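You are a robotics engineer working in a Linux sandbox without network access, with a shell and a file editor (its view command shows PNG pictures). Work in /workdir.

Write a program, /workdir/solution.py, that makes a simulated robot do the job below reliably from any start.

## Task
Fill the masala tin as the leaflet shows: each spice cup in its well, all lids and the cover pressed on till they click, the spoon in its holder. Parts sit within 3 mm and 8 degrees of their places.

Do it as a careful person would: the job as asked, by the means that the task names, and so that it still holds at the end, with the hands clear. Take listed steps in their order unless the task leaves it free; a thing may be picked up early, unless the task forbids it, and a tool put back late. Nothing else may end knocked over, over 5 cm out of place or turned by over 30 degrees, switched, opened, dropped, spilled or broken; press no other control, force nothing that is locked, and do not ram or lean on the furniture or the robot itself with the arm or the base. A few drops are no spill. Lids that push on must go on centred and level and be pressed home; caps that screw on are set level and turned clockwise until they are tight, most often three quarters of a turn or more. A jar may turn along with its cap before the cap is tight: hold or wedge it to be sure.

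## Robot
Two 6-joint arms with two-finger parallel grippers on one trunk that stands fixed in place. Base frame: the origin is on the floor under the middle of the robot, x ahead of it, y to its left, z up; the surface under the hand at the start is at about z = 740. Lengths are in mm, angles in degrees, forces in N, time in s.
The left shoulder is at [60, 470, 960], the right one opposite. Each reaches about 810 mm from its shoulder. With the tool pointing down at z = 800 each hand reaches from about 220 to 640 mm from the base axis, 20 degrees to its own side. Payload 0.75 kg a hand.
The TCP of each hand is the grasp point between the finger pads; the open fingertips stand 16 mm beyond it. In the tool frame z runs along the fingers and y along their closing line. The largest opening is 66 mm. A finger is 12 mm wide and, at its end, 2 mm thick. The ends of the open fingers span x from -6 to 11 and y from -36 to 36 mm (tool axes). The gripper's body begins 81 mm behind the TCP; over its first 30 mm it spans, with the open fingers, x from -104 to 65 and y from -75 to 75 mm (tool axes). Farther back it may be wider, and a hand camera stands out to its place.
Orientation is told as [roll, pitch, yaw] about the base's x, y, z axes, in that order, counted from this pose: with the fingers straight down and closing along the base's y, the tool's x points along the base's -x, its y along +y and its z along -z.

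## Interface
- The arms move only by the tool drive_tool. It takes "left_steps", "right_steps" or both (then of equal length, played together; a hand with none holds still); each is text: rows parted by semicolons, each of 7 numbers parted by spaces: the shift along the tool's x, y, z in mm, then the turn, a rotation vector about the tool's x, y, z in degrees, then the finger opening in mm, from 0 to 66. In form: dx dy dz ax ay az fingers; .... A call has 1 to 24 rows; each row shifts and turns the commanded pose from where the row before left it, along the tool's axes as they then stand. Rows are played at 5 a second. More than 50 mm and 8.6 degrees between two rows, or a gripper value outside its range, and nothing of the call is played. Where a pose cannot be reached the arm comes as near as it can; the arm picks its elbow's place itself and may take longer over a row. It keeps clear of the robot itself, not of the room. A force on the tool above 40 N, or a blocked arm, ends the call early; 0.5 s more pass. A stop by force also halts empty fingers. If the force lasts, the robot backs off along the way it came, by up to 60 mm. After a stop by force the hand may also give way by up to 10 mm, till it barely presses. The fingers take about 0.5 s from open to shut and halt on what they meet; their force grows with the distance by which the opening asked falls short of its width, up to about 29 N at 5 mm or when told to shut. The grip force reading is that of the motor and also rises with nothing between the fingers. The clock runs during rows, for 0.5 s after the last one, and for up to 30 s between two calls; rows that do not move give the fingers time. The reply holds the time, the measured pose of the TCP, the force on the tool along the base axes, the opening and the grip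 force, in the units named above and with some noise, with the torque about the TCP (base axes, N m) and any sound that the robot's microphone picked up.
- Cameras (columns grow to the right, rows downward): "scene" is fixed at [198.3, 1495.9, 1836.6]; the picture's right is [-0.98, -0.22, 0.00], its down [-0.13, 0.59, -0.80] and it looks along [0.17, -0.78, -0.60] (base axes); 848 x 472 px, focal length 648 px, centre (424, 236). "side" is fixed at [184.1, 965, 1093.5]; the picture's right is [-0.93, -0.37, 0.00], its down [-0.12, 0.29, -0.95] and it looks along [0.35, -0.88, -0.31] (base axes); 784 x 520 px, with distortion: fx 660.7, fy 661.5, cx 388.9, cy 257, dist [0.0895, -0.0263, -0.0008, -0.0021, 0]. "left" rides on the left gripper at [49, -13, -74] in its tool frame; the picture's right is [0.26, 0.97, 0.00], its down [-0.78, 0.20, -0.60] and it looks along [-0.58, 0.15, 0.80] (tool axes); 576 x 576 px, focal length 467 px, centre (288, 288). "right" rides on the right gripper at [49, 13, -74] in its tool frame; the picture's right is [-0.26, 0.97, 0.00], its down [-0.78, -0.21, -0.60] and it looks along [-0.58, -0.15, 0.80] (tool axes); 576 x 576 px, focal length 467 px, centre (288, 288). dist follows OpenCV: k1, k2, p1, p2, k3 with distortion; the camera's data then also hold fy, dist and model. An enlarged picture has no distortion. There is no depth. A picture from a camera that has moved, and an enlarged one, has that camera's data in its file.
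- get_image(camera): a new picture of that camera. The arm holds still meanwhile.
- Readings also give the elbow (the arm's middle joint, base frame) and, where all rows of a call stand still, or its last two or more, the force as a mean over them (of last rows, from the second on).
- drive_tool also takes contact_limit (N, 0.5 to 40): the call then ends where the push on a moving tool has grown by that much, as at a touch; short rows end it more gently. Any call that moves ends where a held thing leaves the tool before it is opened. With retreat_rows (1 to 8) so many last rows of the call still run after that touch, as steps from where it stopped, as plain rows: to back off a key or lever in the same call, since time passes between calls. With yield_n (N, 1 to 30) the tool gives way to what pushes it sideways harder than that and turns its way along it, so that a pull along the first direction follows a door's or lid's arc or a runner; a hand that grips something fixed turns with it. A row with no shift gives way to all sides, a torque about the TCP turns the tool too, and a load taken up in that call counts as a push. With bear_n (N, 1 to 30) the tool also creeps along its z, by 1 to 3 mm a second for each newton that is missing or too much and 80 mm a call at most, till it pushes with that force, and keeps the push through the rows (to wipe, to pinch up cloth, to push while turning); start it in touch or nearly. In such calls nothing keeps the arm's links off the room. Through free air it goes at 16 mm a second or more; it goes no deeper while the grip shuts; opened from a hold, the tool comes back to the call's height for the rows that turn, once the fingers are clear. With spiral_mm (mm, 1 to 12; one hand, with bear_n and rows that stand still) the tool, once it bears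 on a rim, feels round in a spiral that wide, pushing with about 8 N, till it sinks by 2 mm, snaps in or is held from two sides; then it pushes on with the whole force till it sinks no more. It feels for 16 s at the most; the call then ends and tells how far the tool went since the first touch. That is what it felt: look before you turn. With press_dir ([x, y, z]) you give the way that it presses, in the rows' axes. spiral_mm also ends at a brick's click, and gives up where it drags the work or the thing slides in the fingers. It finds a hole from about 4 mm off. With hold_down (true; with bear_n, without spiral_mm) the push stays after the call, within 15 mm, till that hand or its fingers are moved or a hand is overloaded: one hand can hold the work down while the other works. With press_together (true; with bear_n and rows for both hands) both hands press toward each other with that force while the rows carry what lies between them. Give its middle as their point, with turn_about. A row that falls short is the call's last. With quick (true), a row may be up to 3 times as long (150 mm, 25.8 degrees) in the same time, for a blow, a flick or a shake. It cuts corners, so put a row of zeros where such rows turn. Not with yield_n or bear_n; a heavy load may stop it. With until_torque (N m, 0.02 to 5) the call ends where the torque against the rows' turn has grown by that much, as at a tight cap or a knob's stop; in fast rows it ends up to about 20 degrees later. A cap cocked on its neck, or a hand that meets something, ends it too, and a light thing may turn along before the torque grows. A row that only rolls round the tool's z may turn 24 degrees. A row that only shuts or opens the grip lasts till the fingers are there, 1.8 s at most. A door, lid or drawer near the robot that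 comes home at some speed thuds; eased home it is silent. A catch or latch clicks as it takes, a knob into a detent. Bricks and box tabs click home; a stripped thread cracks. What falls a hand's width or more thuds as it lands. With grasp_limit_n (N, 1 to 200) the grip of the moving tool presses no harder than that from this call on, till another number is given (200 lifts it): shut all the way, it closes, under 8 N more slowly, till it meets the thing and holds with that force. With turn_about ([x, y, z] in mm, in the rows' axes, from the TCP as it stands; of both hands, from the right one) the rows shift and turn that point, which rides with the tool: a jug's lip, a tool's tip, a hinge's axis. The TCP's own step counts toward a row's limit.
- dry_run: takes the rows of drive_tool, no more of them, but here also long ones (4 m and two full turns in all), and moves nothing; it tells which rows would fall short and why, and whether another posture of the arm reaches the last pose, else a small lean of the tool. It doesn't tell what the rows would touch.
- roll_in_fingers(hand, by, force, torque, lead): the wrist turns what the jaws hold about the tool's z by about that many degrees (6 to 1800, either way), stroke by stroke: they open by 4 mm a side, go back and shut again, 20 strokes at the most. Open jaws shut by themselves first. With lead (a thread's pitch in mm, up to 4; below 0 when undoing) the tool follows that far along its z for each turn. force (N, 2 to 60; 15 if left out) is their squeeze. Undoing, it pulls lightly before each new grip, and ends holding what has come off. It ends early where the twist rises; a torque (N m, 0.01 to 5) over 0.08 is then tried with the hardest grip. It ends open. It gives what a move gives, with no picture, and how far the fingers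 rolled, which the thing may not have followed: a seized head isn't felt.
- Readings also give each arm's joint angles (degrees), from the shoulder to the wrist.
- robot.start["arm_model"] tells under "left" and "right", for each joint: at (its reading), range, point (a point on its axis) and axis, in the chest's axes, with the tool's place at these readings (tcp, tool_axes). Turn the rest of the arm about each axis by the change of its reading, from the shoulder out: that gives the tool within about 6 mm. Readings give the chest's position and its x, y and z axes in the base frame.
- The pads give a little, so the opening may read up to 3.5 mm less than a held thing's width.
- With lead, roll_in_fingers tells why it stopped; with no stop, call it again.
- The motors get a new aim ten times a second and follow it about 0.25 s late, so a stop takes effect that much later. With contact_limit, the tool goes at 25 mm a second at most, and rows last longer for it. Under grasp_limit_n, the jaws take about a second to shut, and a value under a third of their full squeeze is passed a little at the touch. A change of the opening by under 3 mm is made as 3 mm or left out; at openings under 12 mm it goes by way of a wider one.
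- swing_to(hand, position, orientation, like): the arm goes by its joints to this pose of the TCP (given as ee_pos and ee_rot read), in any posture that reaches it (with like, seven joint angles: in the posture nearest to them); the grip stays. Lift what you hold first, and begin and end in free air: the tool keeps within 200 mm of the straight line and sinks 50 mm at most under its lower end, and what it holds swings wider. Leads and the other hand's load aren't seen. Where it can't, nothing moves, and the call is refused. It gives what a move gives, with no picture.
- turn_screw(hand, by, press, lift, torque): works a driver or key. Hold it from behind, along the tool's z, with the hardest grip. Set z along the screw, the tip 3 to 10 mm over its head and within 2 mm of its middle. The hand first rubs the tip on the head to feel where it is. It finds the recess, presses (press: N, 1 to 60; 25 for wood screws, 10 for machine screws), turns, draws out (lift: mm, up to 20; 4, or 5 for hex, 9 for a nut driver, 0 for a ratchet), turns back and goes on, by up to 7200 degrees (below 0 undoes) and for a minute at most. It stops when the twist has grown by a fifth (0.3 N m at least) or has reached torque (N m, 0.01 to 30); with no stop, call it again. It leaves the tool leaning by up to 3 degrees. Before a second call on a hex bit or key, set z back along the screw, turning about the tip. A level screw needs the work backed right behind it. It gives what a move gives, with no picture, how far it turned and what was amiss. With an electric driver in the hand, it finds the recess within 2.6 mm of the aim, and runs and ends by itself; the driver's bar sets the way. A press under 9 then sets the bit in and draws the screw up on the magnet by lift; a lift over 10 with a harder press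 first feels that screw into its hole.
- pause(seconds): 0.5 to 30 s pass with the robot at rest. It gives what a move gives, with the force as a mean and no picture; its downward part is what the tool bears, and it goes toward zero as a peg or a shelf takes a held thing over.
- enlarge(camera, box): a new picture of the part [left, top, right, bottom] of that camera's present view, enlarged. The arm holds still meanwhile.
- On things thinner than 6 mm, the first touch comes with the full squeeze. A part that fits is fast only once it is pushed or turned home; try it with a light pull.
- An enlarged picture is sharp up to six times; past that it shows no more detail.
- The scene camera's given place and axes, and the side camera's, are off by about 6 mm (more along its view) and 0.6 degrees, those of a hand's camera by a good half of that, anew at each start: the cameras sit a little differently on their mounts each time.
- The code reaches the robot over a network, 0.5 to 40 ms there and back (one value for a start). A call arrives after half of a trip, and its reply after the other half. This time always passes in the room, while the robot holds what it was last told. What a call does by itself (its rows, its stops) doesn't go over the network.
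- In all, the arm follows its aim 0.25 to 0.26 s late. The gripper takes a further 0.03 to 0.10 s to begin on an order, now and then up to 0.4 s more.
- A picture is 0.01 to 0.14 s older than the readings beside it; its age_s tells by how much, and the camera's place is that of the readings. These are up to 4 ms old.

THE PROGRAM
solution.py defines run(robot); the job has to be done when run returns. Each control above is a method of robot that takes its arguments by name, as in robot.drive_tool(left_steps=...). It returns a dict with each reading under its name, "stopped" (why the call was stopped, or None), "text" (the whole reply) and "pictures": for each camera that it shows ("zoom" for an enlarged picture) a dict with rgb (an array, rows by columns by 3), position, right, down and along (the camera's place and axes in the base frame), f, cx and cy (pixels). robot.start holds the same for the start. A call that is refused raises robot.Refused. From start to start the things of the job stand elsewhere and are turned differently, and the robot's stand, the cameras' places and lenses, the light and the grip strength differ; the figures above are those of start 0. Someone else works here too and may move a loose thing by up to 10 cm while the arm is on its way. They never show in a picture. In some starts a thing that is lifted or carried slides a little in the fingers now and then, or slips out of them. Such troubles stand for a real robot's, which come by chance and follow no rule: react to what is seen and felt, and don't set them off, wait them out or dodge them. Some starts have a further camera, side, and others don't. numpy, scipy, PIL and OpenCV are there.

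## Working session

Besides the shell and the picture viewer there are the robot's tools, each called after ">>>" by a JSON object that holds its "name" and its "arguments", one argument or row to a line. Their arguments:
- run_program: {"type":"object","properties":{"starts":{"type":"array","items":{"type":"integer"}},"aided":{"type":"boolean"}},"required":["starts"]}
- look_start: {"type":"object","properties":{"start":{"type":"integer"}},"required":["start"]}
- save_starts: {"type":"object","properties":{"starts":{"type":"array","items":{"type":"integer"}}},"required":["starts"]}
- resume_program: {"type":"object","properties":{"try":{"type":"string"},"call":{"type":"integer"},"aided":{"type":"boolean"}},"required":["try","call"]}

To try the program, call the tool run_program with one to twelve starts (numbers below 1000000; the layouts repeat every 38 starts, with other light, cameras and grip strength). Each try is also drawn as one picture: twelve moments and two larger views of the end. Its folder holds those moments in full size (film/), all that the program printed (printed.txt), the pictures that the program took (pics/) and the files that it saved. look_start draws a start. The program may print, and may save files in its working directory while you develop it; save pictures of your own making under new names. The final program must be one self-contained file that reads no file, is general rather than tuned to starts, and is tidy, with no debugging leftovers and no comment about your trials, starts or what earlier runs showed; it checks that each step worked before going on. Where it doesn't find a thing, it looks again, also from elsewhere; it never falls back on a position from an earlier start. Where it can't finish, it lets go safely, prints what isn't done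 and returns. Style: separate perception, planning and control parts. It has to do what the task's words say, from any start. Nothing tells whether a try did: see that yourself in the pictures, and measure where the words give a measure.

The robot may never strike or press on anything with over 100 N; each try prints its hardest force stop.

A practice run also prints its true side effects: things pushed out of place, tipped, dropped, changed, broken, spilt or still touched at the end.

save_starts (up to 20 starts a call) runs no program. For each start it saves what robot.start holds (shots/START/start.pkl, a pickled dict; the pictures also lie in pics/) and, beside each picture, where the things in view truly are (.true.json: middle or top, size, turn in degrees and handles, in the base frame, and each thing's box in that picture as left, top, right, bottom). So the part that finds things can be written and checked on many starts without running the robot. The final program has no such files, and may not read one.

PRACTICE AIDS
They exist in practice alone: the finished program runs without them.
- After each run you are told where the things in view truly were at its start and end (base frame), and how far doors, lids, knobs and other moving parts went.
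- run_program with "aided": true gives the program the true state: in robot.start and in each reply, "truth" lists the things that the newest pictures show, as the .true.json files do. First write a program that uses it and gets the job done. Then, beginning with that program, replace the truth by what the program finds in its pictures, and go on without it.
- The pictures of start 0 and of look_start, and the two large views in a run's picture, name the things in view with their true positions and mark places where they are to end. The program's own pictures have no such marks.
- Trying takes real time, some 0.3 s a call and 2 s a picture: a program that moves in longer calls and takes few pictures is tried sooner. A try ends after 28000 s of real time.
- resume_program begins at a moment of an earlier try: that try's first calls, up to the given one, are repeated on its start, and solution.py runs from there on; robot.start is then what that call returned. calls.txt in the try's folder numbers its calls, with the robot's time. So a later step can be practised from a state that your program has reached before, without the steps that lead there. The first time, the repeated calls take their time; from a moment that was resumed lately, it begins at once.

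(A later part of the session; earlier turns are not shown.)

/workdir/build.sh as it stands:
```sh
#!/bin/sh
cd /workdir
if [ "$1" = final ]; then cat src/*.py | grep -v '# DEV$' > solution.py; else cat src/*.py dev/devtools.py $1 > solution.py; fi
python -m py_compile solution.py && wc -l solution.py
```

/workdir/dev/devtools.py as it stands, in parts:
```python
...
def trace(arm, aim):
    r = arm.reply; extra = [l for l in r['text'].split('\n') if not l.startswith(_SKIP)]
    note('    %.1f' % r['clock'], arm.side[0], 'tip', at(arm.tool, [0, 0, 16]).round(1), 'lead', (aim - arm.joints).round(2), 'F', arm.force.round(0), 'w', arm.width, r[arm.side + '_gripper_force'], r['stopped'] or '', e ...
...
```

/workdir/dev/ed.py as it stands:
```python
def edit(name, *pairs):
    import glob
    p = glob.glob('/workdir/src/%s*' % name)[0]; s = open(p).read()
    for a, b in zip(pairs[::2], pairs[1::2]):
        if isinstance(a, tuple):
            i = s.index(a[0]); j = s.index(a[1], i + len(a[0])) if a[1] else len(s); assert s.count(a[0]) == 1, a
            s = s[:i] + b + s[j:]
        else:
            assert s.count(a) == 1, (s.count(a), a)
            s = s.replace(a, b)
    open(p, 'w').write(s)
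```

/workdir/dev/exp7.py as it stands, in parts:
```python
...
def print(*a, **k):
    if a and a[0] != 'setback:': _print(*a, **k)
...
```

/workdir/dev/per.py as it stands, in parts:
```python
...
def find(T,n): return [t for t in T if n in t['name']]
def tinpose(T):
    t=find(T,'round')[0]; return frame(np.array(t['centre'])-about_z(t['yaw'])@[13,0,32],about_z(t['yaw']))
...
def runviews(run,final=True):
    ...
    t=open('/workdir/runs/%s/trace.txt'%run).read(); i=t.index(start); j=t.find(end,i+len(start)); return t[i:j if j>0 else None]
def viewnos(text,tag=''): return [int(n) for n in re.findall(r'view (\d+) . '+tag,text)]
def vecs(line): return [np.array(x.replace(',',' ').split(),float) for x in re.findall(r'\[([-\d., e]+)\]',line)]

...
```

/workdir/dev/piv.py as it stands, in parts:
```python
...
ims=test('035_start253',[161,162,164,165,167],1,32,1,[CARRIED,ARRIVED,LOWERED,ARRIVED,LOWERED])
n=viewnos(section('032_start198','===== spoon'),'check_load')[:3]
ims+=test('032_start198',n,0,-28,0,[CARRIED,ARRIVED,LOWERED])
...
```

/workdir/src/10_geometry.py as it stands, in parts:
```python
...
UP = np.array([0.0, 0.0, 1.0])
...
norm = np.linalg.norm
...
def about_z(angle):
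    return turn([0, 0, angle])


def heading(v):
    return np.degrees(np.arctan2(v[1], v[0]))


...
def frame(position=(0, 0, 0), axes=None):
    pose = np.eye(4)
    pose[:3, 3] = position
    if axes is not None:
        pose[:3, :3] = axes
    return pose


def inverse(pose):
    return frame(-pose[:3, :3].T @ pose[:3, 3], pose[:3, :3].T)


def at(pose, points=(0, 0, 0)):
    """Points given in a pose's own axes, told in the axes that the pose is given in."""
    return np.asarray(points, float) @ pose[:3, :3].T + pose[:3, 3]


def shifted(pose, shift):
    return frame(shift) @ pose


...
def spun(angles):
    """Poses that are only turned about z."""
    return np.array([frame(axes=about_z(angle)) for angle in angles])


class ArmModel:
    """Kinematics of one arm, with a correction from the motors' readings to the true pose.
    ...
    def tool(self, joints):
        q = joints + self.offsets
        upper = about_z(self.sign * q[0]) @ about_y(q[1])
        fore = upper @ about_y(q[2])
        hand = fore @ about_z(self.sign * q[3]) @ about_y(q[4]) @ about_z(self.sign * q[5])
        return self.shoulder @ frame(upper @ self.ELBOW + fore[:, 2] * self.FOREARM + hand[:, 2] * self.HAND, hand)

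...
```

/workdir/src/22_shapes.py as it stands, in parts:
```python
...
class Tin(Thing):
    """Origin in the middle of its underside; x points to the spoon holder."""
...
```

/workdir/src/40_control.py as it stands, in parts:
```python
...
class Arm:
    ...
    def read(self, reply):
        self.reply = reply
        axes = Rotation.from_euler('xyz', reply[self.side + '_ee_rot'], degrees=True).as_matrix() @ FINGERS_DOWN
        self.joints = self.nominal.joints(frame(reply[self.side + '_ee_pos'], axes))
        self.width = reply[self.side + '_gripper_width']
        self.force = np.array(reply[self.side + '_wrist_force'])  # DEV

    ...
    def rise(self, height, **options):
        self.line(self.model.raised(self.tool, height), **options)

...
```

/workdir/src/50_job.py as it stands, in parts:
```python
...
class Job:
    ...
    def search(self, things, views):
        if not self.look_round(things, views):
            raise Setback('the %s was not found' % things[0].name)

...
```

```bash
cd /workdir/dev && python - <<'EOF'
import glob,re,collections
C=collections.Counter()
for d in sorted(glob.glob('/workdir/runs/03[2-6]_*')):
    t=open(d+'/trace.txt').read()
    for m in re.finditer(r'^place ([a-z ]+) .*?(?=^place |^=====|\Z)',t,re.S|re.M):
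        k=m[1].split()[-1]; n=m[0].count('  lowered'); C[k,n]+=1
        if n>1: print(d[14:],k,[l[7:] for l in m[0].split('\n') if l.startswith('  sunk')],[l[:60] for l in m[0].split('\n') if l.startswith(('confirm','SETB'))][:2])
print(sorted(C.items()))
EOF
n=$(grep -n "did not click" ../runs/036_start253/trace.txt | cut -d: -f1); sed -n "$((n-100)),$((n-62))p" ../runs/036_start253/trace.txt | grep -v ' tip ' | cut -c1-160; grep -e "confirm turm" -e "tin place" ../runs/036_start253/trace.txt | cut -c1-120
```

```text
032_start194 spoon ['[1.96 0.46 9.6 ] 2.1', '[2.87 1.11 5.67] 0.3'] ['confirm spoon [-0.04 -0.   -0.14] 0.5 16.6', 'SETBACK the spoon is not home']
032_start211 spoon ['[10.25 -1.14 25.12] 4.3', '[1.53 0.05 3.8 ] 0.3'] ['confirm spoon [-0.57 -1.4   0.06] 0.2 0.4']
033_start229 lid ['[0.36 4.35 5.68] 0.8', '[0.29 1.16 1.35] 0.0'] ['confirm lid [ 0.56  0.19 -0.31] 0.4 99.2']
033_start230 spoon ['[ 3.96 -0.03  7.38] 5.2', '[3.9  1.02 4.69] 4.9'] ['confirm spoon [-0.72  0.48 -0.14] 0.4 1.7']
033_start232 cup ['[-1.17 -0.41  7.05] 0.3', '[ 0.25 -0.23  1.99] 0.2'] ['confirm turmeric cup [-0.43 -0.19  0.06] 0.9 84.4']
033_start237 lid ['[-0.23  1.68  3.81] 0.3', '[-0.03  0.95  1.62] 0.3'] ['confirm lid [-0.27  0.22 -0.12] 0.0 169.2']
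034_start240 lid ['[0.4  0.55 3.5 ] 0.2', '[0.35 0.72 2.17] 0.2'] ['confirm lid [-0.01  0.22 -0.06] 0.1 92.3']
034_start244 spoon ['[ 1.76 -0.08  4.62] 8.9', '[2.86 0.36 3.9 ] 8.1', '[ 2.12 -0.93  7.57] 5.3', '[ 1.79 -0.43  4.84] 0.3'] ['confirm spoon [ 0.22 -0.51  0.04] 1.0 2.4']
035_start253 cup ['[1.21 0.19 7.49] 0.5', '[0.61 0.02 2.49] 0.1'] ['confirm rose petal cup [-0.23 -0.23 -0.21] 0.6 85.8']
035_start253 spoon ['[-6.39 15.62 23.03] 2.7', '[ 2.22 -1.49  3.3 ] 0.4'] ['SETBACK the spoon is not where it was', 'SETBACK the left arm was stopped: stopped in row 7 (left han']
035_start253 spoon ['[  5.64 -15.85  25.37] 2.7', '[1.17 0.76 4.31] 0.2'] ['SETBACK the spoon is not where it was', 'SETBACK there is no place to look from']
036_start253 cup ['[-2.03 -0.5   7.61] 0.7', '[-1.44 -0.88  6.98] 0.4', '[-0.28 -1.05  4.74] 0.2'] ['confirm mustard cup [ 0.15 -0.35  0.74] 0.4 83.7']
036_start253 lid ['[1.11 1.95 3.6 ] 0.5', '[0.81 0.23 0.87] 0.2'] ['confirm lid [ 0.07 -0.33 -0.3 ] 0.5 83.7']
036_start253 lid ['[-0.85  1.87  5.51] 0.5', '[-0.55  1.65  5.18] 0.4', '[-0.36  1.59  5.88] 0.3', '[-0.4   1.68  5.65] 0.7'] ['SETBACK the lid did not click', 'confirm lid [0.07 0.07 4.48] 1.5 83.1']
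036_start253 spoon ['[ 1.35 -3.34 26.4 ] 2.6', '[3.53 0.12 4.27] 0.4'] ['confirm spoon [-0.38 -0.28 -0.54] 0.1 21.2', 'SETBACK the spoon is not home']
036_start270 lid ['[1.5  0.63 4.22] 0.1', '[0.61 0.08 1.43] 0.1'] ['confirm lid [-0.29  0.08 -0.12] 0.1 83.5']
036_start274 spoon ['[-1.37  4.34 25.55] 7.1', '[ 3.   -0.62  4.2 ] 0.2'] ['confirm spoon [ 0.23  0.05 -1.09] 1.2 17.8', 'SETBACK the spoon is not home']
036_start312 lid ['[ 1.1  -3.5   6.12] 1.2', '[ 0.14 -0.81  1.87] 0.3'] ['confirm lid [-0.05 -0.38 -0.21] 0.5 179.8']
036_start328 lid ['[-1.26  2.16  5.68] 0.3', '[-2.11  1.03  3.25] 0.3'] ['confirm lid [-0.39  1.05 -0.07] 0.1 178.9']
036_start329 cup ['[-1.02 -3.43 10.25] 0.4', '[ 0.49  0.39 -0.21] 0.1'] ['confirm rock salt cup [ 0.35 -0.08 -0.28] 0.2 84.2']
036_start329 spoon ['[-2.13 -4.96 29.36] 4.4', '[3.48 0.19 4.96] 0.4'] ['confirm spoon [-0.34 -2.26 -0.32] 0.1 22.5', 'SETBACK the spoon is not home']
036_start350 spoon ['[-1.7   5.7  23.06] 6.1', '[ 2.15 -0.7   3.47] 0.3'] ['confirm spoon [ 1.13  1.37 -1.48] 1.1 9.1', 'SETBACK the spoon is not home']
036_start367 lid ['[ 1.06 -0.91  3.34] 0.5', '[ 0.47 -0.21  1.19] 0.1'] ['confirm lid [-0.02 -0.31  0.13] 0.2 83.6']
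036_start367 cover ['[-1.26  0.2   5.64] 0.4', '[-0.68 -0.24  1.9 ] 0.2'] ['confirm cover [ 0.36 -0.07  0.18] 0.5 83.0']
036_start367 spoon ['[-1.45 -4.97 27.47] 4.4', '[2.13 0.77 4.19] 0.2'] ['confirm spoon [ 0.1   0.24 -0.45] 0.5 16.7', 'SETBACK the spoon is not home']
[(('cover', 0), 7), (('cover', 1), 55), (('cover', 2), 1), (('cup', 0), 16), (('cup', 1), 386), (('cup', 2), 3), (('cup', 3), 1), (('lid', 0), 10), (('lid', 1), 383), (('lid', 2), 8), (('lid', 4), 1), (('spoon', 0), 6), (('spoon', 1), 63), (('spoon', 2), 10), (('spoon', 4), 1)]
  view 121 l grip<fetch<try_to_install<persist
  before grip 0.02 0.97 [-1.57 -0.27 -0.25] 0.9
SETBACK the lid is no longer under the hand
tin place [444.39  -9.91 739.58] [450.  12. 740.] 130.61108569778747 131.384662128721 601.2344755766981 623.0350867988949
  view 122 l look_at<inspect<fetch<try_to_install
  locate lid None
  find lid 1 [730. 378. 753.]
pick lid left 3.5 [  3.96  64.28  44.93  22.35  44.22 151.76] lean 48 (10.8, 8) True at [730.29 378.16 753.1 ] 19
  view 123 l grip<fetch<try_to_install<persist
  before grip 0.68 0.87 [-3.57 -1.16  3.57] 19.2
  view 124 l check_load<lift<fetch<try_to_install
  in hand 0.53 0.7 0.54 [-5.53  0.   15.23] [-5.89 -0.03 13.71] [ 0.26  0.2  -0.  ]
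place lid [1.83] [124]
  view 125 l check_load<hover<set_down<fetch
  in hand 0.52 0.79 0.6 [-5.89 -0.03 13.71] [-6.41 -0.04 13.01] [-0.29 -3.67 -0.  ]
  tin 0.67 0.39 [445.43  -9.57 739.48] 83.7 0.2
  hover 11 [  2.49   0.06 -56.1 ] 4.0
  view 126 l check_load<hover<set_down<fetch
  in hand 0.85 0.86 0.6 [-6.41 -0.04 13.01] [-6.58 -0.04 13.19] [-0.15 -0.59 -0.  ]
  tin 0.71 0.26 [445.09 -10.27 740.2 ] 83.3 0.2
  hover 11 [-0.58 -0.33  0.02] 0.3
  lowered [ 1.59 -1.26  5.52] [-3.7  5.6  7.8]
  view 127 l check_load<set_down<fetch<try_to_install
  in hand 0.81 0.83 0.6 [-6.41 -0.04 13.01] [-6.51 -0.05 13.11] [-0.38 -0.72 -0.  ]
tin place [598.73 -48.45 740.  ] [450. -44. 740.] 287.4699378585127 153.4701133858336 644.8646358769228 580.777014551643
tin place [451.32 -60.43 740.  ] [450.  -4. 740.] 161.77746194085026 134.89296577216757 613.5567451629976 610.6944632510
tin place [444.61  -8.11 740.04] [450.  -4. 740.] 130.23133048902835 133.89977589422668 613.5567451629976 610.6944632510
tin place [443.95  -8.58 739.67] [450.  -4. 740.] 129.81708585012294 133.91591836823395 613.5567451629976 610.6944632510
tin place [443.95  -8.58 739.67] [450.  -4. 740.] 129.81708585012294 133.91591836823395 613.5567451629976 610.6944632510
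tin place [444.34  -8.49 739.92] [450.  -4. 740.] 130.12085623686755 133.908696883223 613.5567451629976 610.694463251020
confirm turmeric cup [ 0.53 -0.21  0.04] 1.0 83.4
tin place [444.21  -8.69 740.08] [450.  -4. 740.] 130.06599577427636 133.91316129403032 613.5567451629976 610.6944632510
tin place [444.5   -8.19 740.13] [450.  -4. 740.] 130.16623842596726 133.90244468545907 613.5567451629976 610.6944632510
tin place [444.08  -8.5  739.43] [450.  -4. 740.] 129.90132414419784 133.9131829855488 613.5567451629976 610.69446325102
tin place [444.97 -10.22 739.34] [450.  12. 740.] 131.2076520689207 131.3881106406589 601.2344755766981 623.035086798894
tin place [444.97 -10.22 739.34] [450.  12. 740.] 131.2076520689207 131.3881106406589 601.2344755766981 623.035086798894
tin place [445.62  -9.48 740.3 ] [450.  12. 740.] 131.51981911078818 131.37063252290892 601.2344755766981 623.0350867988
tin place [445.1   -9.92 739.35] [450.  12. 740.] 131.2175929113853 131.3815276165272 601.2344755766981 623.035086798894
tin place [444.39  -9.91 739.58] [450.  12. 740.] 130.61108569778747 131.384662128721 601.2344755766981 623.035086798894
tin place [444.39  -9.91 739.58] [450.  12. 740.] 130.61108569778747 131.384662128721 601.2344755766981 623.035086798894
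tin place [443.45  -7.6  739.84] [450.  12. 740.] 129.08402684523836 131.3455774781719 601.2344755766981 623.03508679889
tin place [443.73  -7.84 739.72] [450.  12. 740.] 129.39984150626293 131.34847349093175 601.2344755766981 623.0350867988
tin place [443.88  -7.94 740.11] [450.  16. 740.] 129.55653889853247 131.11084346082532 598.1811167144372 626.1461230150
tin place [444.4   -8.06 738.95] [450.  12. 740.] 130.04100400176748 131.34916861116545 601.2344755766981 623.0350867988
```

```bash
cd /workdir/dev && cat > spb.py <<'EOF'
from per import *
np.set_printoptions(suppress=True,linewidth=250,precision=1)
first=True; rows=[]
for d in sorted(glob.glob('/workdir/runs/03[3-9]_*')):
    t=open(d+'/trace.txt').read()
    if '===== spoon' not in t: continue
    t=t[t.index('===== spoon'):]; V=runviews(os.path.basename(d)); tin=None; k=0
    for l in t.split('\n'):
        m=re.match(r'  view (\d+)',l)
        if m:
            n=int(m[1]); T=V.rec[n]['truth'] or []; tin=tinpose(T) if find(T,'round') else tin
        if l.startswith('pick'): lean=int(re.search(r'lean (-?\d+)',l)[1]); flat='0.7' in l.split('lean')[1][:12]; k=0
        if l.startswith('place'): spin=vecs(l)[1][0]
        if l.startswith('  hover'): off=vecs(l)[0]; ang=float(l.split(']')[1]); sp=find(T,'spoon'); r=V.rec[n]; tool=ArmModel(r['side'],r['axes'],r['x']).tool(r['q']); tn=tin
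        if l.startswith('  sunk') and flat:
            if first and sp: print(sp); first=False
            s=vecs(l)[0]
            if sp and tn is not None:
                R=tn[:3,:3]; bel=R.T@-off+about_z(spin)@[(0,2.5,-2.5,0)[k],0,0]; tr=at(inverse(tn),sp[0]['centre'])-[116,0,47+33]
                cam=R.T@tool[:3,0]
                rows.append((lean,d[14:],k,int(spin),round(heading(cam)),(tr-bel).round(1),ang,s,'MISS' if s[2]>15 else ''))
            k+=1
for r in sorted(rows,key=lambda r:r[:3]): print(*r)
EOF
python spb.py
```

```text
[{'name': 'brass spice spoon', 'centre': [465.0, 37.0, 822.0], 'size': [21.0, 7.0, 77.0], 'yaw': 4.0, 'tilt': 0, 'foot_top_z': [784.0, 861.0]}]Traceback (most recent call last):
  File "/workdir/dev/spb.py", line 13, in <module>
    if l.startswith('place'): spin=vecs(l)[1][0]
                                   ~~~~~~~^^^
IndexError: list index out of range
```

```bash
cd /workdir/dev && sed -i 's/spin=vecs(l)\[1\]\[0\]/spin=vecs(l)[-1][0]/; s/(tr-bel).round(1),ang,s/(tr-bel).round(1),sp[0]["tilt"],s/' spb.py && python spb.py | awk '$1<=-16'
```

```text
-44 036_start291 0 -24 157 [-1.7  0.8 -1.6] 2 [2.1 0.3 4.9] 
-40 033_start232 0 0 180 [-3.6 -0.2  0.6] 5 [0.2 0.  3.5] 
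-40 035_start260 0 0 -177 [-3.2  0.9  1.4] 1 [ 2.2 -1.5  7. ] 
-40 036_start253 0 -22 159 [-3.7  0.6  0.2] 2 [ 1.4 -3.3 26.4] MISS
-40 036_start253 1 -22 159 [-4.2  1.8  0.9] 0 [3.5 0.1 4.3] 
-40 036_start270 0 0 -179 [-1.7  0.4  1. ] 4 [ 0.3 -1.1  5.4] 
-40 036_start329 0 -22 160 [-2.5  3.3 -1.3] 2 [-2.1 -5.  29.4] MISS
-40 036_start329 1 -22 162 [-3.1  4.4 -1. ] 2 [3.5 0.2 5. ] 
-40 036_start367 0 -18 163 [-4.3 -0.4  0.6] 0 [-1.4 -5.  27.5] MISS
-40 036_start367 1 -18 164 [-4.1  1.  -0.2] 3 [2.1 0.8 4.2] 
-36 034_start240 0 0 -180 [-3.6 -0.2 -1.6] 3 [ 1.5 -0.8  8. ] 
-36 034_start249 0 0 -178 [-5.8  0.3  0.6] 3 [2.9 1.1 6.7] 
-32 033_start229 0 0 -179 [-3.4 -0.2  1.9] 1 [2.3 0.1 7.1] 
-28 033_start239 0 0 -179 [-1.4 -0.8  0.3] 1 [ 1.  -0.   7.8] 
-28 034_start245 0 0 -179 [-3.2  0.8  2.3] 1 [ 1.7 -0.3  7.2] 
-28 034_start246 0 0 -179 [-1.7 -0.2 -0.2] 2 [ 1.6 -0.4  6.4] 
-28 034_start248 0 0 -179 [-3.7 -1.1  2.9] 1 [2.7 1.3 6.2] 
-28 035_start252 0 0 0 [ 1.8 -0.5 -0.2] 3 [-0.2  0.1  3.6] 
-28 035_start256 0 0 -178 [-1.1  0.5  2.5] 4 [ 3.1 -0.5  7.3] 
-28 036_start274 0 18 -162 [-3.1 -1.   1.2] 1 [-1.4  4.3 25.6] MISS
-28 036_start274 1 18 -162 [-2.4 -1.9  1.5] 1 [ 3.  -0.6  4.2] 
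-28 036_start290 0 22 -159 [-3.  -3.3  0.9] 2 [2.4 0.6 6.4] 
-28 036_start312 0 14 -166 [-2. -1.  1.] 0 [ 2.3 -0.3  3.8] 
-28 036_start328 0 22 -158 [-2.1 -0.7  2.1] 1 [ 1.7 -0.1  7.5] 
-28 036_start350 0 2 -177 [-5.2  0.2  4.5] 4 [-1.7  5.7 23.1] MISS
-28 036_start350 1 2 -177 [-3.2 -0.   2. ] 3 [ 2.1 -0.7  3.5] 
-24 033_start230 0 0 -179 [-1.8  0.3  1. ] 2 [ 4.  -0.   7.4] 
-24 033_start230 1 0 -180 [-2.8 -0.8  1.4] 1 [3.9 1.  4.7] 
-24 033_start234 0 0 -179 [-2.4  0.7  1.4] 1 [1.  0.  3.5] 
-24 034_start241 0 0 -179 [-2.7  2.1  2.3] 1 [ 1.9 -1.7  3.7] 
-20 034_start242 0 0 -179 [-0.9  2.  -1. ] 0 [ 0.3 -0.1  6.1] 
-20 034_start244 0 0 -179 [-2.1 -0.4  1.6] 0 [ 1.8 -0.1  4.6] 
-20 034_start244 1 0 -179 [-2.5  1.   1.6] 0 [2.9 0.4 3.9] 
-20 034_start244 2 0 -179 [-3.2  0.8  3.2] 1 [ 2.1 -0.9  7.6] 
-20 034_start244 3 0 -180 [-3.1 -0.8  1.2] 1 [ 1.8 -0.4  4.8] 
-20 035_start255 0 0 -179 [-2.5  1.   1.2] 0 [ 1.1 -0.4  4.7] 
-20 035_start258 0 0 -179 [-1.4  2.   1.1] 1 [ 1.6 -0.3  4.7] 
-20 035_start259 0 0 180 [-1.  -1.8  0.1] 0 [0.9 0.8 5.3] 
-20 035_start261 0 0 -178 [-1.6  1.9  1.2] 0 [ 1.4 -1.4  4.2] 
-20 035_start263 0 0 -178 [-1.9  1.5  1.6] 1 [ 1.1 -0.8  4.3] 
-20 036_start264 0 0 180 [-0.6 -1.6 -0.1] 1 [-0.2 -0.4  5.6] 
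-16 033_start233 0 0 -179 [-2.7 -0.9  1.6] 1 [ 1.5 -0.2  7.1] 
-16 034_start243 0 0 -180 [-1.   0.   0.7] 1 [ 0.6 -0.5  2.7] 
-16 035_start254 0 0 -179 [-3.   0.4  1.7] 1 [ 0.7 -0.5  5.5] 
-16 035_start257 0 0 -179 [-1.8  1.8  1.4] 1 [0.4 0.2 5.1] 
```

```bash
cd /workdir/dev && cat >> spb.py <<'EOF'
print('--- by lean: along camera side, across, z')
for lo,hi in ((-48,-36),(-32,-24),(-20,-16),(-12,-4),(0,8)):
    a=np.array([about_z(-r[4])@r[5] for r in rows if lo<=r[0]<=hi]); s=np.array([about_z(r[3]-r[4])@r[7] for r in rows if lo<=r[0]<=hi and not r[8]]); print(lo,hi,len(a),a.mean(0),a.std(0),'sunk',s.mean(0))
EOF
python spb.py | tail -6; sed -n '/^def fit/,/^def /p' ../src/20_perception.py | head -60
```

```text
--- by lean: along camera side, across, z
-48 -36 12 [ 3.7 -0.4 -0. ] [1.1 1.2 1. ] sunk [-2.   0.2  5.4]
-32 -24 18 [2.7 0.  1.6] [1.  0.9 1.1] sunk [-2.2  0.1  5.6]
-20 -16 15 [ 1.9 -0.5  1.1] [0.8 1.3 0.9] sunk [-1.2  0.3  5.1]
-12 -4 11 [1.3 0.3 1. ] [0.6 0.6 1.9] sunk [-0.7 -0.2  4.2]
0 8 13 [-0.1 -0.1  1.1] [0.8 0.6 2.3] sunk [-0.1 -0.   4. ]
def fit(shape, views, guess, spread, starts=100):
    """The pose near a guess at which a shape's outline lies best on the edges in some views.

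    The spread tells how far the guess may be off, in shifts and turns about its own axes.
    """
    spread = np.maximum(np.asarray(spread, float), 1e-3)
    random = np.random.default_rng(0)
    found = np.zeros(6)
    for scope, count in ((1.0, starts), (0.3, starts // 3), (0.0, 1)):
        pose = nudged(guess, found * spread)
        laid = [(view, *lay_over(shape, view, pose)) for view in views]
        laid = [entry for entry in laid if len(entry[1]) > 8]
        if not laid:
            return Sighting(guess)
        slopes = np.vstack([entry[4] for entry in laid]) * spread
        width = scope * np.percentile(norm(slopes, axis=1), 75)
        reach = int(np.clip(3 * width, 6, 90))
        places, strength = map(np.vstack, zip(*(edges_across(*entry[:4], reach) for entry in laid)))
        products = (slopes[:, :, None] * slopes[:, None]).reshape(-1, 36)
        steps = scope * random.standard_normal((count, 6))
        steps[0] = 0
        rows = np.arange(len(slopes))
        for tolerance in np.r_[np.geomspace(max(width / 2, 1.5), 1.0, 8), 1.0]:
            moved = steps @ slopes.T
            columns = np.clip(np.rint(moved).astype(int) + reach, 0, 2 * reach)
            misses = places[rows, columns] - moved
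            merit = strength[rows, columns] / (1 + (misses / (1.8 * tolerance)) ** 2) ** 2
            weights = merit / (2 * tolerance) ** 2
            information = (weights @ products).reshape(-1, 6, 6)
            pull = (weights * misses) @ slopes - (steps + found)
            steps = steps + np.linalg.solve(information + np.eye(6), pull[..., None])[..., 0]
        best = np.argmax(merit.sum(1) - 0.5 * np.sum((steps + found) ** 2, 1))
        found = found + steps[best]
    return Sighting(nudged(guess, found * spread), merit[best].mean(), max(entry[5] for entry in laid),
                    information[best] / np.outer(spread, spread))


def best_fit(shape, view, guesses, spread, starts=24):
```

```bash
cd /workdir/dev && cat > bias.py <<'EOF'
from per import *
np.set_printoptions(suppress=True,linewidth=250,precision=1)
rows=[]
for d in sorted(glob.glob('/workdir/runs/03[3-9]_*')):
    t=open(d+'/trace.txt').read(); V=runviews(os.path.basename(d)); tin=None; k=0; kind=None
    for l in t.split('\n'):
        m=re.match(r'  view (\d+)',l)
        if m:
            n=int(m[1]); T=V.rec[n]['truth'] or []; tin=tinpose(T) if find(T,'round') else tin
        if l.startswith('====='): name=l[6:-2]; kind=name.split()[-1]; well=int(l[-1])
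        if l.startswith('pick'): lean=int(re.search(r'lean (-?\d+)',l)[1])
        if l.startswith('  hover') and kind in('cup','lid'):
            off=vecs(l)[0]; r=V.rec[n]; tool=ArmModel(r['side'],r['axes'],r['x']).tool(r['q']); w=at(tin,Tin.wells[well])
            c=[x for x in T if 'centre' in x and x['name'].endswith(kind) and norm(x['centre'][:2]-w[:2])<15]
            e=None if not c else about_z(-heading(tool[:3,0]))@(np.array(c[0]['centre'])-w+off-UP*({'cup':22+17,'lid':45+11}[kind]))
        if l.startswith('  sunk') and kind in('cup','lid') and e is not None:
            rows.append((kind,lean,e,vecs(l)[0]))
            if vecs(l)[0][2]>(6.5 if kind=='cup' else 4.5): print(d[14:],kind,lean,e,vecs(l)[0])
for kind in ('cup','lid'):
  for lo,hi in ((-48,-28),(-24,-12),(-8,-4),(0,0),(4,8),(12,20),(24,32),(36,48)):
    a=np.array([r[2] for r in rows if lo<=r[1]<=hi and r[0]==kind])
    if len(a): print(kind,lo,hi,len(a),a.mean(0),a.std(0),np.mean([r[3] for r in rows if lo<=r[1]<=hi and r[0]==kind],0))
EOF
python bias.py
```

```text
033_start229 lid 0 [-0.1 -0.6 -0.3] [0.4 4.3 5.7]
033_start232 cup 20 [-0.6 -0.7 -0.3] [-1.2 -0.4  7. ]
035_start253 cup -32 [-0.7  0.9 -1.4] [1.2 0.2 7.5]
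036_start253 cup 28 [-0.1 -0.9 -0.5] [-2.  -0.5  7.6]
036_start253 cup 28 [ 0.1 -0.5 -1.5] [-1.4 -0.9  7. ]
036_start253 lid 48 [ 0.9 -0.5  0. ] [-0.8  1.9  5.5]
036_start253 lid 48 [0.5 0.  0.2] [-0.6  1.6  5.2]
036_start253 lid 48 [ 0.6  0.1 -0.5] [-0.4  1.6  5.9]
036_start253 lid 48 [ 1.5 -0.3 -0.2] [-0.4  1.7  5.7]
036_start312 lid 4 [-0.2  0.  -0.1] [ 1.1 -3.5  6.1]
036_start328 lid 12 [-0.  -0.6 -0.7] [-1.3  2.2  5.7]
036_start329 cup 24 [-0.2  0.2 -0.4] [-1.  -3.4 10.2]
cup -48 -28 16 [-0.  -0.3 -0.5] [0.5 0.6 0.4] [ 0.2 -0.1  3. ]
cup -24 -12 25 [-0.2 -0.1 -0.4] [0.7 0.7 0.4] [-0.1  0.1  2.1]
cup -8 -4 21 [-0.1  0.1 -0.4] [0.4 0.5 0.3] [0.1 0.  2.4]
cup 0 0 48 [-0.1  0.  -0.4] [0.5 0.5 0.4] [-0.1 -0.   1.9]
cup 4 8 144 [-0.1  0.1 -0.3] [0.5 0.6 0.6] [-0. -0.  2.]
cup 12 20 56 [-0.2 -0.2 -0.4] [0.5 0.6 0.5] [-0.2  0.   2.4]
cup 24 32 29 [-0.2 -0.1 -0.5] [0.5 0.6 0.6] [-0.3 -0.3  3.1]
lid -48 -28 2 [ 0.3 -0.1 -0.3] [0.6 0.7 0.2] [ 0.8 -0.9  2.1]
lid -24 -12 7 [-0.1  0.2 -0. ] [0.8 0.4 0.4] [0.3 0.4 1.3]
lid -8 -4 32 [0.2 0.1 0. ] [0.5 0.6 0.4] [ 0.4 -0.2  1.5]
lid 0 0 134 [-0.   0.1 -0.1] [0.6 0.6 0.5] [0.3 0.1 1.5]
lid 4 8 79 [ 0.1  0.1 -0.3] [0.6 0.7 0.4] [ 0.1 -0.2  1.6]
lid 12 20 45 [ 0.   0.  -0.3] [0.6 0.7 0.5] [-0.3  0.2  1.8]
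lid 24 32 34 [ 0.   0.1 -0.2] [0.5 0.6 0.4] [-0.4 -0.1  1.6]
lid 36 48 14 [ 0.1  0.2 -0.3] [0.7 0.7 0.4] [-0.5  0.4  2.7]
```

```bash
cd /workdir/dev && python - <<'EOF'
from ed import edit
edit('30','''    risk: float = 0.0  # a cost for a hold that is less sure
''','''    risk: float = 0.0  # a cost for a hold that is less sure
    nearer: float = 0.0  # how much nearer to a leaning hand the thing is than it looks
''',
'''(0, 180), 36),''','''(0, 180), 36, nearer=5.5),''')
edit('50','''        seat = seat @ spun(spin)[0]
''','''        seat = aim = seat @ spun(spin)[0] @ frame(self.plan.hold.nearer * arm.held[2, :3] * [1, 1, 0])
''',
'''        for outwards in (0, 2.5, -2.5, 0) if spoon else (0, 0, 0, 0):
''','''        for _ in range(4):
''',
'''            aim = shifted(seat, (outwards, 0, 0))
''','',
'''            arm.rise(entry + 5, step=6, free=False)
''','''            arm.rise(entry + 5, step=6, free=False)
            aim = aim @ frame(at(inside).clip(-3, 3) * [-0.35, -0.35, 0])
''')
EOF
cd .. && ./build.sh && cat src/*.py | grep -v '# DEV$' | awk 'length>120'; sed -n '/def set_down/,/def press_home/p' src/50_job.py; cat src/20_perception.py
```

```text
1923 solution.py
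    def set_down(self, arm, seat):
        thing = arm.load
        entry, drop, _ = SEATINGS[type(thing)]
        cost, spin = Grips(thing, self.plan.hold).placing(arm, self.scene, self.tin.pose @ seat, arm.held)
        note('place', thing.name, cost, spin)  # DEV
        if not self.plan.direct or cost[0] > self.plan.cost + 3 * DETOUR:
            self.lay_aside(arm)
            raise Setback('the %s needs another grip' % thing.name)
        seat = aim = seat @ spun(spin)[0] @ frame(self.plan.hold.nearer * arm.held[2, :3] * [1, 1, 0])
        mouth = at(self.tin.pose @ seat, UP * (entry - thing.below))
        over = self.over(arm, self.tin.pose @ seat @ inverse(arm.held))
        spoon, sunk = isinstance(thing, Spoon), drop + min(4.5, 0.55 * entry)
        for _ in range(4):
            self.travel_over(arm, seat_in_view(arm.model, over, mouth) if spoon else over)
            thing.state = ARRIVED
            self.hover(arm, aim, entry + 5)
            goal = self.tin.pose @ shifted(aim, UP * drop) @ inverse(arm.held)
            arm.clicked = False
            arm.line(goal, step=3, free=False)
            note('  lowered', at(arm.tool @ arm.held) - at(goal @ arm.held), arm.force)  # DEV
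            self.check_load(arm)
            inside = inverse(self.tin.pose @ seat) @ thing.pose
            note('  sunk', at(inside), round(tilt(inside), 1))  # DEV
            if arm.clicked or (inside[2, 3] < sunk and norm(inside[:2, 3]) < 6 and tilt(inside) < 5):
                return
            arm.rise(entry + 5, step=6, free=False)
            aim = aim @ frame(at(inside).clip(-3, 3) * [-0.35, -0.35, 0])
        if spoon:  # anything else can be let go and looked at
            raise Setback('the spoon does not go into its holder')

    def press_home(self, arm):
# =============================================================================
# Perception
# =============================================================================

ANY, DARK, GREY, BRASS, STEEL = range(5)  # how the inside of an outline differs from its outside

# What a shut finger and its carriage hide from the hand's camera (tool axes).
FINGER_PARTS = [np.array([[7.7, 0, 17], [7.7, 2, 17], [-2.5, 0, 17], [-28, 7, -55], [19.5, 31, -45], [25, 6, -45]]),
                np.array([[x, y, z] for y in (7, 40) for x, z in ((17, -36), (26, -44), (27, -70), (-20, -70))])]

WOOD = np.float32([156, 126, 88])
CELL = 2.0
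GRID = np.stack(np.meshgrid(np.arange(150, 950, CELL), np.arange(-800, 800, CELL), [0], indexing='ij'), -1)[:, :, 0]


class View:
    """A picture from a hand camera, with the joint readings that it was taken at."""

    def __init__(self, picture, joints, width, model):
        self.rgb, self.focal = picture['rgb'], picture['f']
        self.centre = np.array([picture['cx'], picture['cy']]) - 0.5
        self.joints, self.width, self.model = joints, width, model
        self.place()

    def place(self):
        """Sets the camera's pose, and what the fingers hide, from the arm's present model."""
        self.tool = self.model.tool(self.joints)
        self.pose = self.tool @ self.model.mount
        self.open = np.pad(np.ones(np.subtract(self.rgb.shape[:2], 6), np.uint8), 3)
        for side, part in itertools.product((-1, 1), FINGER_PARTS):
            self.hide(at(self.tool, (part + [0, self.width / 2, 0]) * [1, side, 1]))

    def hide(self, points):
        hull = cv2.convexHull(self.project(points).clip(-3e4, 3e4).astype(np.int32))
        self.open = cv2.polylines(cv2.fillConvexPoly(self.open.copy(), hull, 0), [hull], True, 0, 6)

    def from_tool(self):
        """The same view with the tool's axes in the place of the base frame."""
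        view = copy.copy(self)
        view.tool, view.pose = np.eye(4), self.model.mount
        return view

    def project(self, points):
        local = at(inverse(self.pose), points)
        return self.centre + self.focal * local[..., :2] / np.maximum(local[..., 2:], 1.0)

    def on_plane(self, pixels, height):
        rays = np.c_[(pixels - self.centre) / self.focal, np.ones(len(pixels))] @ self.pose[:3, :3].T
        return at(self.pose) + rays * (height - self.pose[2, 3]) / np.minimum(rays[:, 2:], -1e-3)

    def shows(self, pixels):
        column, row = np.moveaxis(np.clip(np.rint(pixels), 0, len(self.open) - 1).astype(int), -1, 0)
        return self.open[row, column] > 0

    @functools.lru_cache(maxsize=6)
    def smooth(self, sigma):
        return cv2.GaussianBlur(self.rgb.astype(np.float32), (0, 0), sigma)

    def colours(self, pixels):
        return cv2.remap(self.smooth(0.8), pixels.astype(np.float32), None, cv2.INTER_LINEAR,
                         borderMode=cv2.BORDER_REPLICATE) * self.model.camera_gains

    def from_above(self, height):
        """The picture laid on the grid at a height, and the cells that it shows."""
        pixels = self.project(GRID + UP * height)
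        steep = norm(GRID[..., :2] - self.pose[:2, 3], axis=-1) < 1.4 * (self.pose[2, 3] - height)
        return self.colours(pixels), self.shows(pixels) & steep


def white_balance(views):
    """The gains that give the table's wood its usual colour in a camera's views."""
    colours = np.vstack([colours[shown] for colours, shown in (view.from_above(TABLE) for view in views)])
    warmth = np.log((colours[:, 0] + 3) / (colours[:, 2] + 3))
    return WOOD / np.median(colours[warmth > np.percentile(warmth, 80) - 0.15], 0)


def off_colour(colours, tint):
    """Below 1 for colours that may be a tint in light or shade."""
    return norm(np.log((colours + 3) / np.add(tint, 3)) @ [[3, 0, 0.42], [-3, -2, 0.42], [0, 2, 0.42]], axis=-1)


def camera_pose(picture):
    u, _, v = np.linalg.svd(np.stack([picture['right'], picture['down'], picture['along']], 1))
    return frame(picture['position'], u @ v)


# ---- Outlines: rows of a point, a tangent (anticlockwise as seen) and a kind of edge.

def ring(radius, height, count=32, centre=(0, 0, 0)):
    return towards(np.arange(count) * 360 / count) * radius + UP * height + centre


def circle(radius, height, count, kind=ANY, centre=(0, 0, 0)):
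    return np.c_[ring(radius, height, count, centre), np.cross(UP, ring(1, 0, count)), np.full(count, kind)]


def hole(radius, height, count, kind=ANY, centre=(0, 0, 0)):
    return circle(radius, height, count, kind, centre) * [1, 1, 1, -1, -1, -1, 1]


def lathe(*profile):
    return np.vstack([ring(radius, height) for radius, height in profile])


def silhouette(body, eye, count, kind):
    """The outline of a convex body."""
    local = (body - eye) @ swing(-UP, body.mean(0) - eye)
    corners = body[cv2.convexHull((-local[:, :2] / local[:, 2:]).astype(np.float32), returnPoints=False)[:, 0]]
    sides = np.roll(corners, -1, 0) - corners
    lengths = np.maximum(norm(np.cross(sides, unit(corners - eye)), axis=1), 1e-6)
    ends = np.cumsum(lengths)
    marks = (np.arange(count) + 0.5) / count * ends[-1]
    i = np.searchsorted(ends, marks)
    points = corners[i] + sides[i] * (1 - (ends[i] - marks) / lengths[i])[:, None]
    return np.c_[points, unit(sides[i]), np.full(count, kind)]


def clear_of(outline, eye, body):
    """What a convex body in front of an outline leaves to be seen of it."""
    edge = silhouette(body, eye, 24, ANY)
    return outline[np.any((outline[:, :3] - eye) @ np.cross(edge[:, :3] - eye, edge[:, 3:6]).T > 0, 1)]


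def sight_at(outline, eye, height):
    """Where the lines of sight to an outline cross a height."""
    points = outline[:, :3]
    part = np.clip((height - points[:, 2:]) / np.maximum(eye[2] - points[:, 2:], 1.0), 0, 1)
    return (points + (eye - points) * part)[:, :2]


def not_behind(outline, eye, centre, radius, height):
    """What an upright cylinder leaves to be seen of an outline."""
    start = outline[:, :2] - centre[:2]
    way = sight_at(outline, eye, height) - outline[:, :2]
    part = np.clip(-np.sum(start * way, 1) / np.maximum(np.sum(way * way, 1), 1e-9), 0, 1)
    return outline[(norm(start + way * part[:, None], axis=1) > radius) | (outline[:, 2] >= height)]


# ---- Fitting outlines to pictures

class Sighting:
    """A fitted pose. Support is the share of the outline in view that lies on edges."""

    def __init__(self, pose, support=0.0, share=0.0, information=None):
        self.pose, self.support, self.share, self.information = pose, support, share, information
        self.score = support * min(share / 0.5, 1.0)

    def good(self, support, share=0.3):
        return self.support >= support and self.share >= share


def plainest(sightings, most):
    return sorted(sightings, key=lambda seen: -seen.score)[:most]


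def edges_across(view, pixels, normals, kinds, reach):
    """For each place on lines across an outline: the nearest edge's offset and its strength."""
    offsets = np.arange(-reach - 2, reach + 3)
    lines = pixels[:, None] + offsets[:, None] * normals[:, None]
    along = normals[:, None, ::-1] * [1.3, -1.3]
    colours = view.colours(np.vstack([lines - along, lines, lines + along])).reshape(3, *lines.shape[:2], 3).mean(0)
    red, green, blue = np.moveaxis(colours, -1, 0)
    grey = colours.mean(-1)
    cues = np.stack([grey, colours.max(-1), 200 * colours.std(-1) / (grey + 20), 120 * blue / (green + red + 20),
                     -colours.min(-1)])
    cue = cues[kinds, np.arange(len(kinds))]
    slope = np.where(kinds[:, None] == ANY, norm(colours[:, 2:] - colours[:, :-2], axis=-1) / 1.7,
                     cue[:, 2:] - cue[:, :-2]) / 2
    before, here, after = slope[:, :-2], slope[:, 1:-1], slope[:, 2:]
    peaks = (here > before) & (here >= after) & (here > 0.9) & view.shows(lines[:, 2:-2])
    peaks &= here > 0.15 * cv2.dilate(np.ascontiguousarray(here), np.ones((1, 11), np.uint8))
    places = offsets[2:-2] + 0.5 * (after - before) / np.maximum(2 * here - before - after, 1e-6)
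    strength = np.where(peaks, here / (np.abs(here) + np.array([2.0, 3.0, 0.8, 1.0, 3.0])[kinds, None]), 0)
    index = np.arange(2 * reach + 1)
    left = np.maximum.accumulate(np.where(peaks, index, -999), 1)
    right = np.minimum.accumulate(np.where(peaks, index, 999)[:, ::-1], 1)[:, ::-1]
    nearest = np.clip(np.where(index - left <= right - index, left, right), 0, 2 * reach)
    return np.take_along_axis(np.where(peaks, places, 0), nearest, 1), np.take_along_axis(strength, nearest, 1)


def lay_over(shape, view, pose):
    """The outline in a picture: pixels, normals, kinds, their shifts with the pose, and the share in view."""
    outline = shape(at(inverse(pose) @ view.pose))
    pixels = view.project(at(pose, outline[:, :3]))
    shown = view.shows(pixels)
    outline, pixels = outline[shown], pixels[shown]
    points = outline[:, :3]
    ways = np.array([outline[:, 3:6], *(0 * points + axis for axis in np.eye(3)),
                     *(np.cross(np.radians(axis), points) for axis in np.eye(3))])
    flow = (view.project(at(pose, points + 0.01 * ways)) - pixels) * 100
    normals = unit(flow[0][:, ::-1] * [-1, 1])
    return pixels, normals, outline[:, 6].astype(int), np.sum(flow[1:] * normals, -1).T, shown.mean()


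def fit(shape, views, guess, spread, starts=100):
    """The pose near a guess at which a shape's outline lies best on the edges in some views.

    The spread tells how far the guess may be off, in shifts and turns about its own axes.
    """
    spread = np.maximum(np.asarray(spread, float), 1e-3)
    random = np.random.default_rng(0)
    found = np.zeros(6)
    for scope, count in ((1.0, starts), (0.3, starts // 3), (0.0, 1)):
        pose = nudged(guess, found * spread)
        laid = [(view, *lay_over(shape, view, pose)) for view in views]
        laid = [entry for entry in laid if len(entry[1]) > 8]
        if not laid:
            return Sighting(guess)
        slopes = np.vstack([entry[4] for entry in laid]) * spread
        width = scope * np.percentile(norm(slopes, axis=1), 75)
        reach = int(np.clip(3 * width, 6, 90))
        places, strength = map(np.vstack, zip(*(edges_across(*entry[:4], reach) for entry in laid)))
        products = (slopes[:, :, None] * slopes[:, None]).reshape(-1, 36)
        steps = scope * random.standard_normal((count, 6))
        steps[0] = 0
        rows = np.arange(len(slopes))
        for tolerance in np.r_[np.geomspace(max(width / 2, 1.5), 1.0, 8), 1.0]:
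            moved = steps @ slopes.T
            columns = np.clip(np.rint(moved).astype(int) + reach, 0, 2 * reach)
            misses = places[rows, columns] - moved
            merit = strength[rows, columns] / (1 + (misses / (1.8 * tolerance)) ** 2) ** 2
            weights = merit / (2 * tolerance) ** 2
            information = (weights @ products).reshape(-1, 6, 6)
            pull = (weights * misses) @ slopes - (steps + found)
            steps = steps + np.linalg.solve(information + np.eye(6), pull[..., None])[..., 0]
        best = np.argmax(merit.sum(1) - 0.5 * np.sum((steps + found) ** 2, 1))
        found = found + steps[best]
    return Sighting(nudged(guess, found * spread), merit[best].mean(), max(entry[5] for entry in laid),
                    information[best] / np.outer(spread, spread))


def best_fit(shape, view, guesses, spread, starts=24):
    best = max((fit(shape, [view], guess, spread, starts) for guess in guesses), key=lambda seen: seen.score)
    return fit(shape, [view], best.pose, np.multiply(spread, 0.6), starts)


def borne_out(shape, views, pose):
    """A pose's support in all the views that show its place."""
    sightings = [fit(shape, [view], pose, (2.5, 2.5, 2.5, 2.5, 2.5, 0), 18) for view in views]
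    return np.average([0.4] + [seen.support for seen in sightings],
                      weights=[0.7] + [seen.share ** 2 for seen in sightings])


def edges_in(view):
    """The pixels on a picture's edges, and the ways that the edges run."""
    smooth = view.smooth(1.0)
    dx, dy = cv2.Sobel(smooth, -1, 1, 0), cv2.Sobel(smooth, -1, 0, 1)
    edges = cv2.Canny(dx.astype(np.int16), dy.astype(np.int16), 16, 36, L2gradient=True)
    rows, columns = np.nonzero(edges * view.open)
    channel = np.argmax(np.hypot(dx[rows, columns], dy[rows, columns]), 1)
    return np.c_[columns, rows], unit(np.c_[-dy[rows, columns, channel], dx[rows, columns, channel]])


def scan(thing, view, attitudes, heights, most, step=3, tile=48):
    """Rough sightings all over a picture: where a thing's colour shows and its outline runs along edges."""
    def sector(ways):
        return np.rint(np.arctan2(ways[:, 1], ways[:, 0]) * 16 / np.pi).astype(int) % 16

    def over_tile(corner, layers, offsets):
        cells = np.clip(np.rint(offsets / step).astype(int) + 2 * tile, 0, 4 * tile) + corner
        return tiles[layers, cells[:, 1], cells[:, 0]].sum(0) / (len(cells) + 3)

    pixels, ways = edges_in(view)
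    free = np.ones((16, *view.open.shape), np.uint8)
    for slack in (-1, 0, 1):
        free[(sector(ways) + slack) % 16, pixels[:, 1], pixels[:, 0]] = 0
    misses = np.array([cv2.distanceTransform(layer, cv2.DIST_L2, 3) / 5 for layer in free]
                      + [off_colour(view.smooth(1.0) * view.model.camera_gains, thing.tint)], np.float32)
    merits = np.pad(np.exp(-misses[:, ::step, ::step].clip(0, 5) ** 2), [(0, 0)] + 2 * [(2 * tile, 2 * tile)])
    tiles = np.lib.stride_tricks.sliding_window_view(merits, (tile, tile), (1, 2))
    places = collections.defaultdict(list)
    for corner in np.array(list(itertools.product(range(0, len(view.open) // step, tile), repeat=2))):
        middle = (corner + tile / 2) * step
        spots = np.vstack([view.on_plane(middle[None], height) for height in heights])
        distances = norm(spots - at(view.pose), axis=1)
        for pose in frame(spots.mean(0)) @ attitudes if distances.mean() < 650 else ():
            eye = at(inverse(pose) @ view.pose)
            outline, marks = thing.outline(eye)[::2], view.project(at(pose, thing.marks(eye)[::2])) - middle
            here, ahead = (view.project(at(pose, outline[:, :3] + t * outline[:, 3:6])) - middle for t in (0, 0.1))
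            for height, scale in zip(heights, distances.mean() / distances):
                scores = over_tile(corner, sector(ahead - here), scale * here)
                scores += over_tile(corner, -1, scale * marks) / 2
                pixel = (divmod(np.argmax(scores), tile)[::-1] + corner) * step
                shift = view.on_plane(pixel[None], height)[0] - spots.mean(0)
                places[tuple(pixel // 30)].append(Sighting(shifted(pose, shift), scores.max(), 1.0))
    return plainest([seen for place in places.values() for seen in plainest(place, 10)], most)


def circles_in(view, radius, height, most):
    """Middles of level circles of a radius at a height, the plainest first."""
    pixels, along = edges_in(view)
    points = view.on_plane(pixels, height)
    ways = view.on_plane(pixels + along, height) - points
    across = np.cross(unit(ways), UP) * radius
    cell, corner = np.sqrt(radius) / 2, at(view.pose)[:2] - 700
    lines = np.arange(0, 1400, cell)
    votes = sum(np.histogram2d(*(middles[:, :2] - corner).T, (lines, lines),
                               weights=np.minimum(norm(ways, axis=1), 1.5))[0]
                for middles in (points + across, points - across))
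    votes = cv2.GaussianBlur(votes, (0, 0), 1.5) * 2.25 / radius
    peaks = np.argwhere((votes == cv2.dilate(votes, np.ones((11, 11)))) & (votes > 0.15))
    peaks = sorted(peaks, key=lambda peak: -votes[tuple(peak)])[:most]
    return [np.r_[corner + (peak + 0.5) * cell, height] for peak in peaks]


def distinct(spots):
    """The indices of the spots that don't repeat an earlier one."""
    return [i for i, spot in enumerate(spots) if all(norm(spot - other) > 6 for other in spots[:i])]


def dark_spots(view, height, most):
    """Middles of dark spots about as wide as a knob, the darkest first."""
    colours, shown = view.from_above(height)
    shade = cv2.morphologyEx(np.log(colours.max(-1) + 10), cv2.MORPH_BLACKHAT, np.ones((17, 17), np.uint8))
    shade = cv2.GaussianBlur(cv2.morphologyEx(shade, cv2.MORPH_OPEN, np.ones((4, 4), np.uint8)), (0, 0), 2.5)
    peaks = (shade == cv2.dilate(shade, np.ones((15, 15)))) & (shade > 0.1) & shown
    return list(GRID[peaks][np.argsort(-shade[peaks])[:most]] + UP * height)
```

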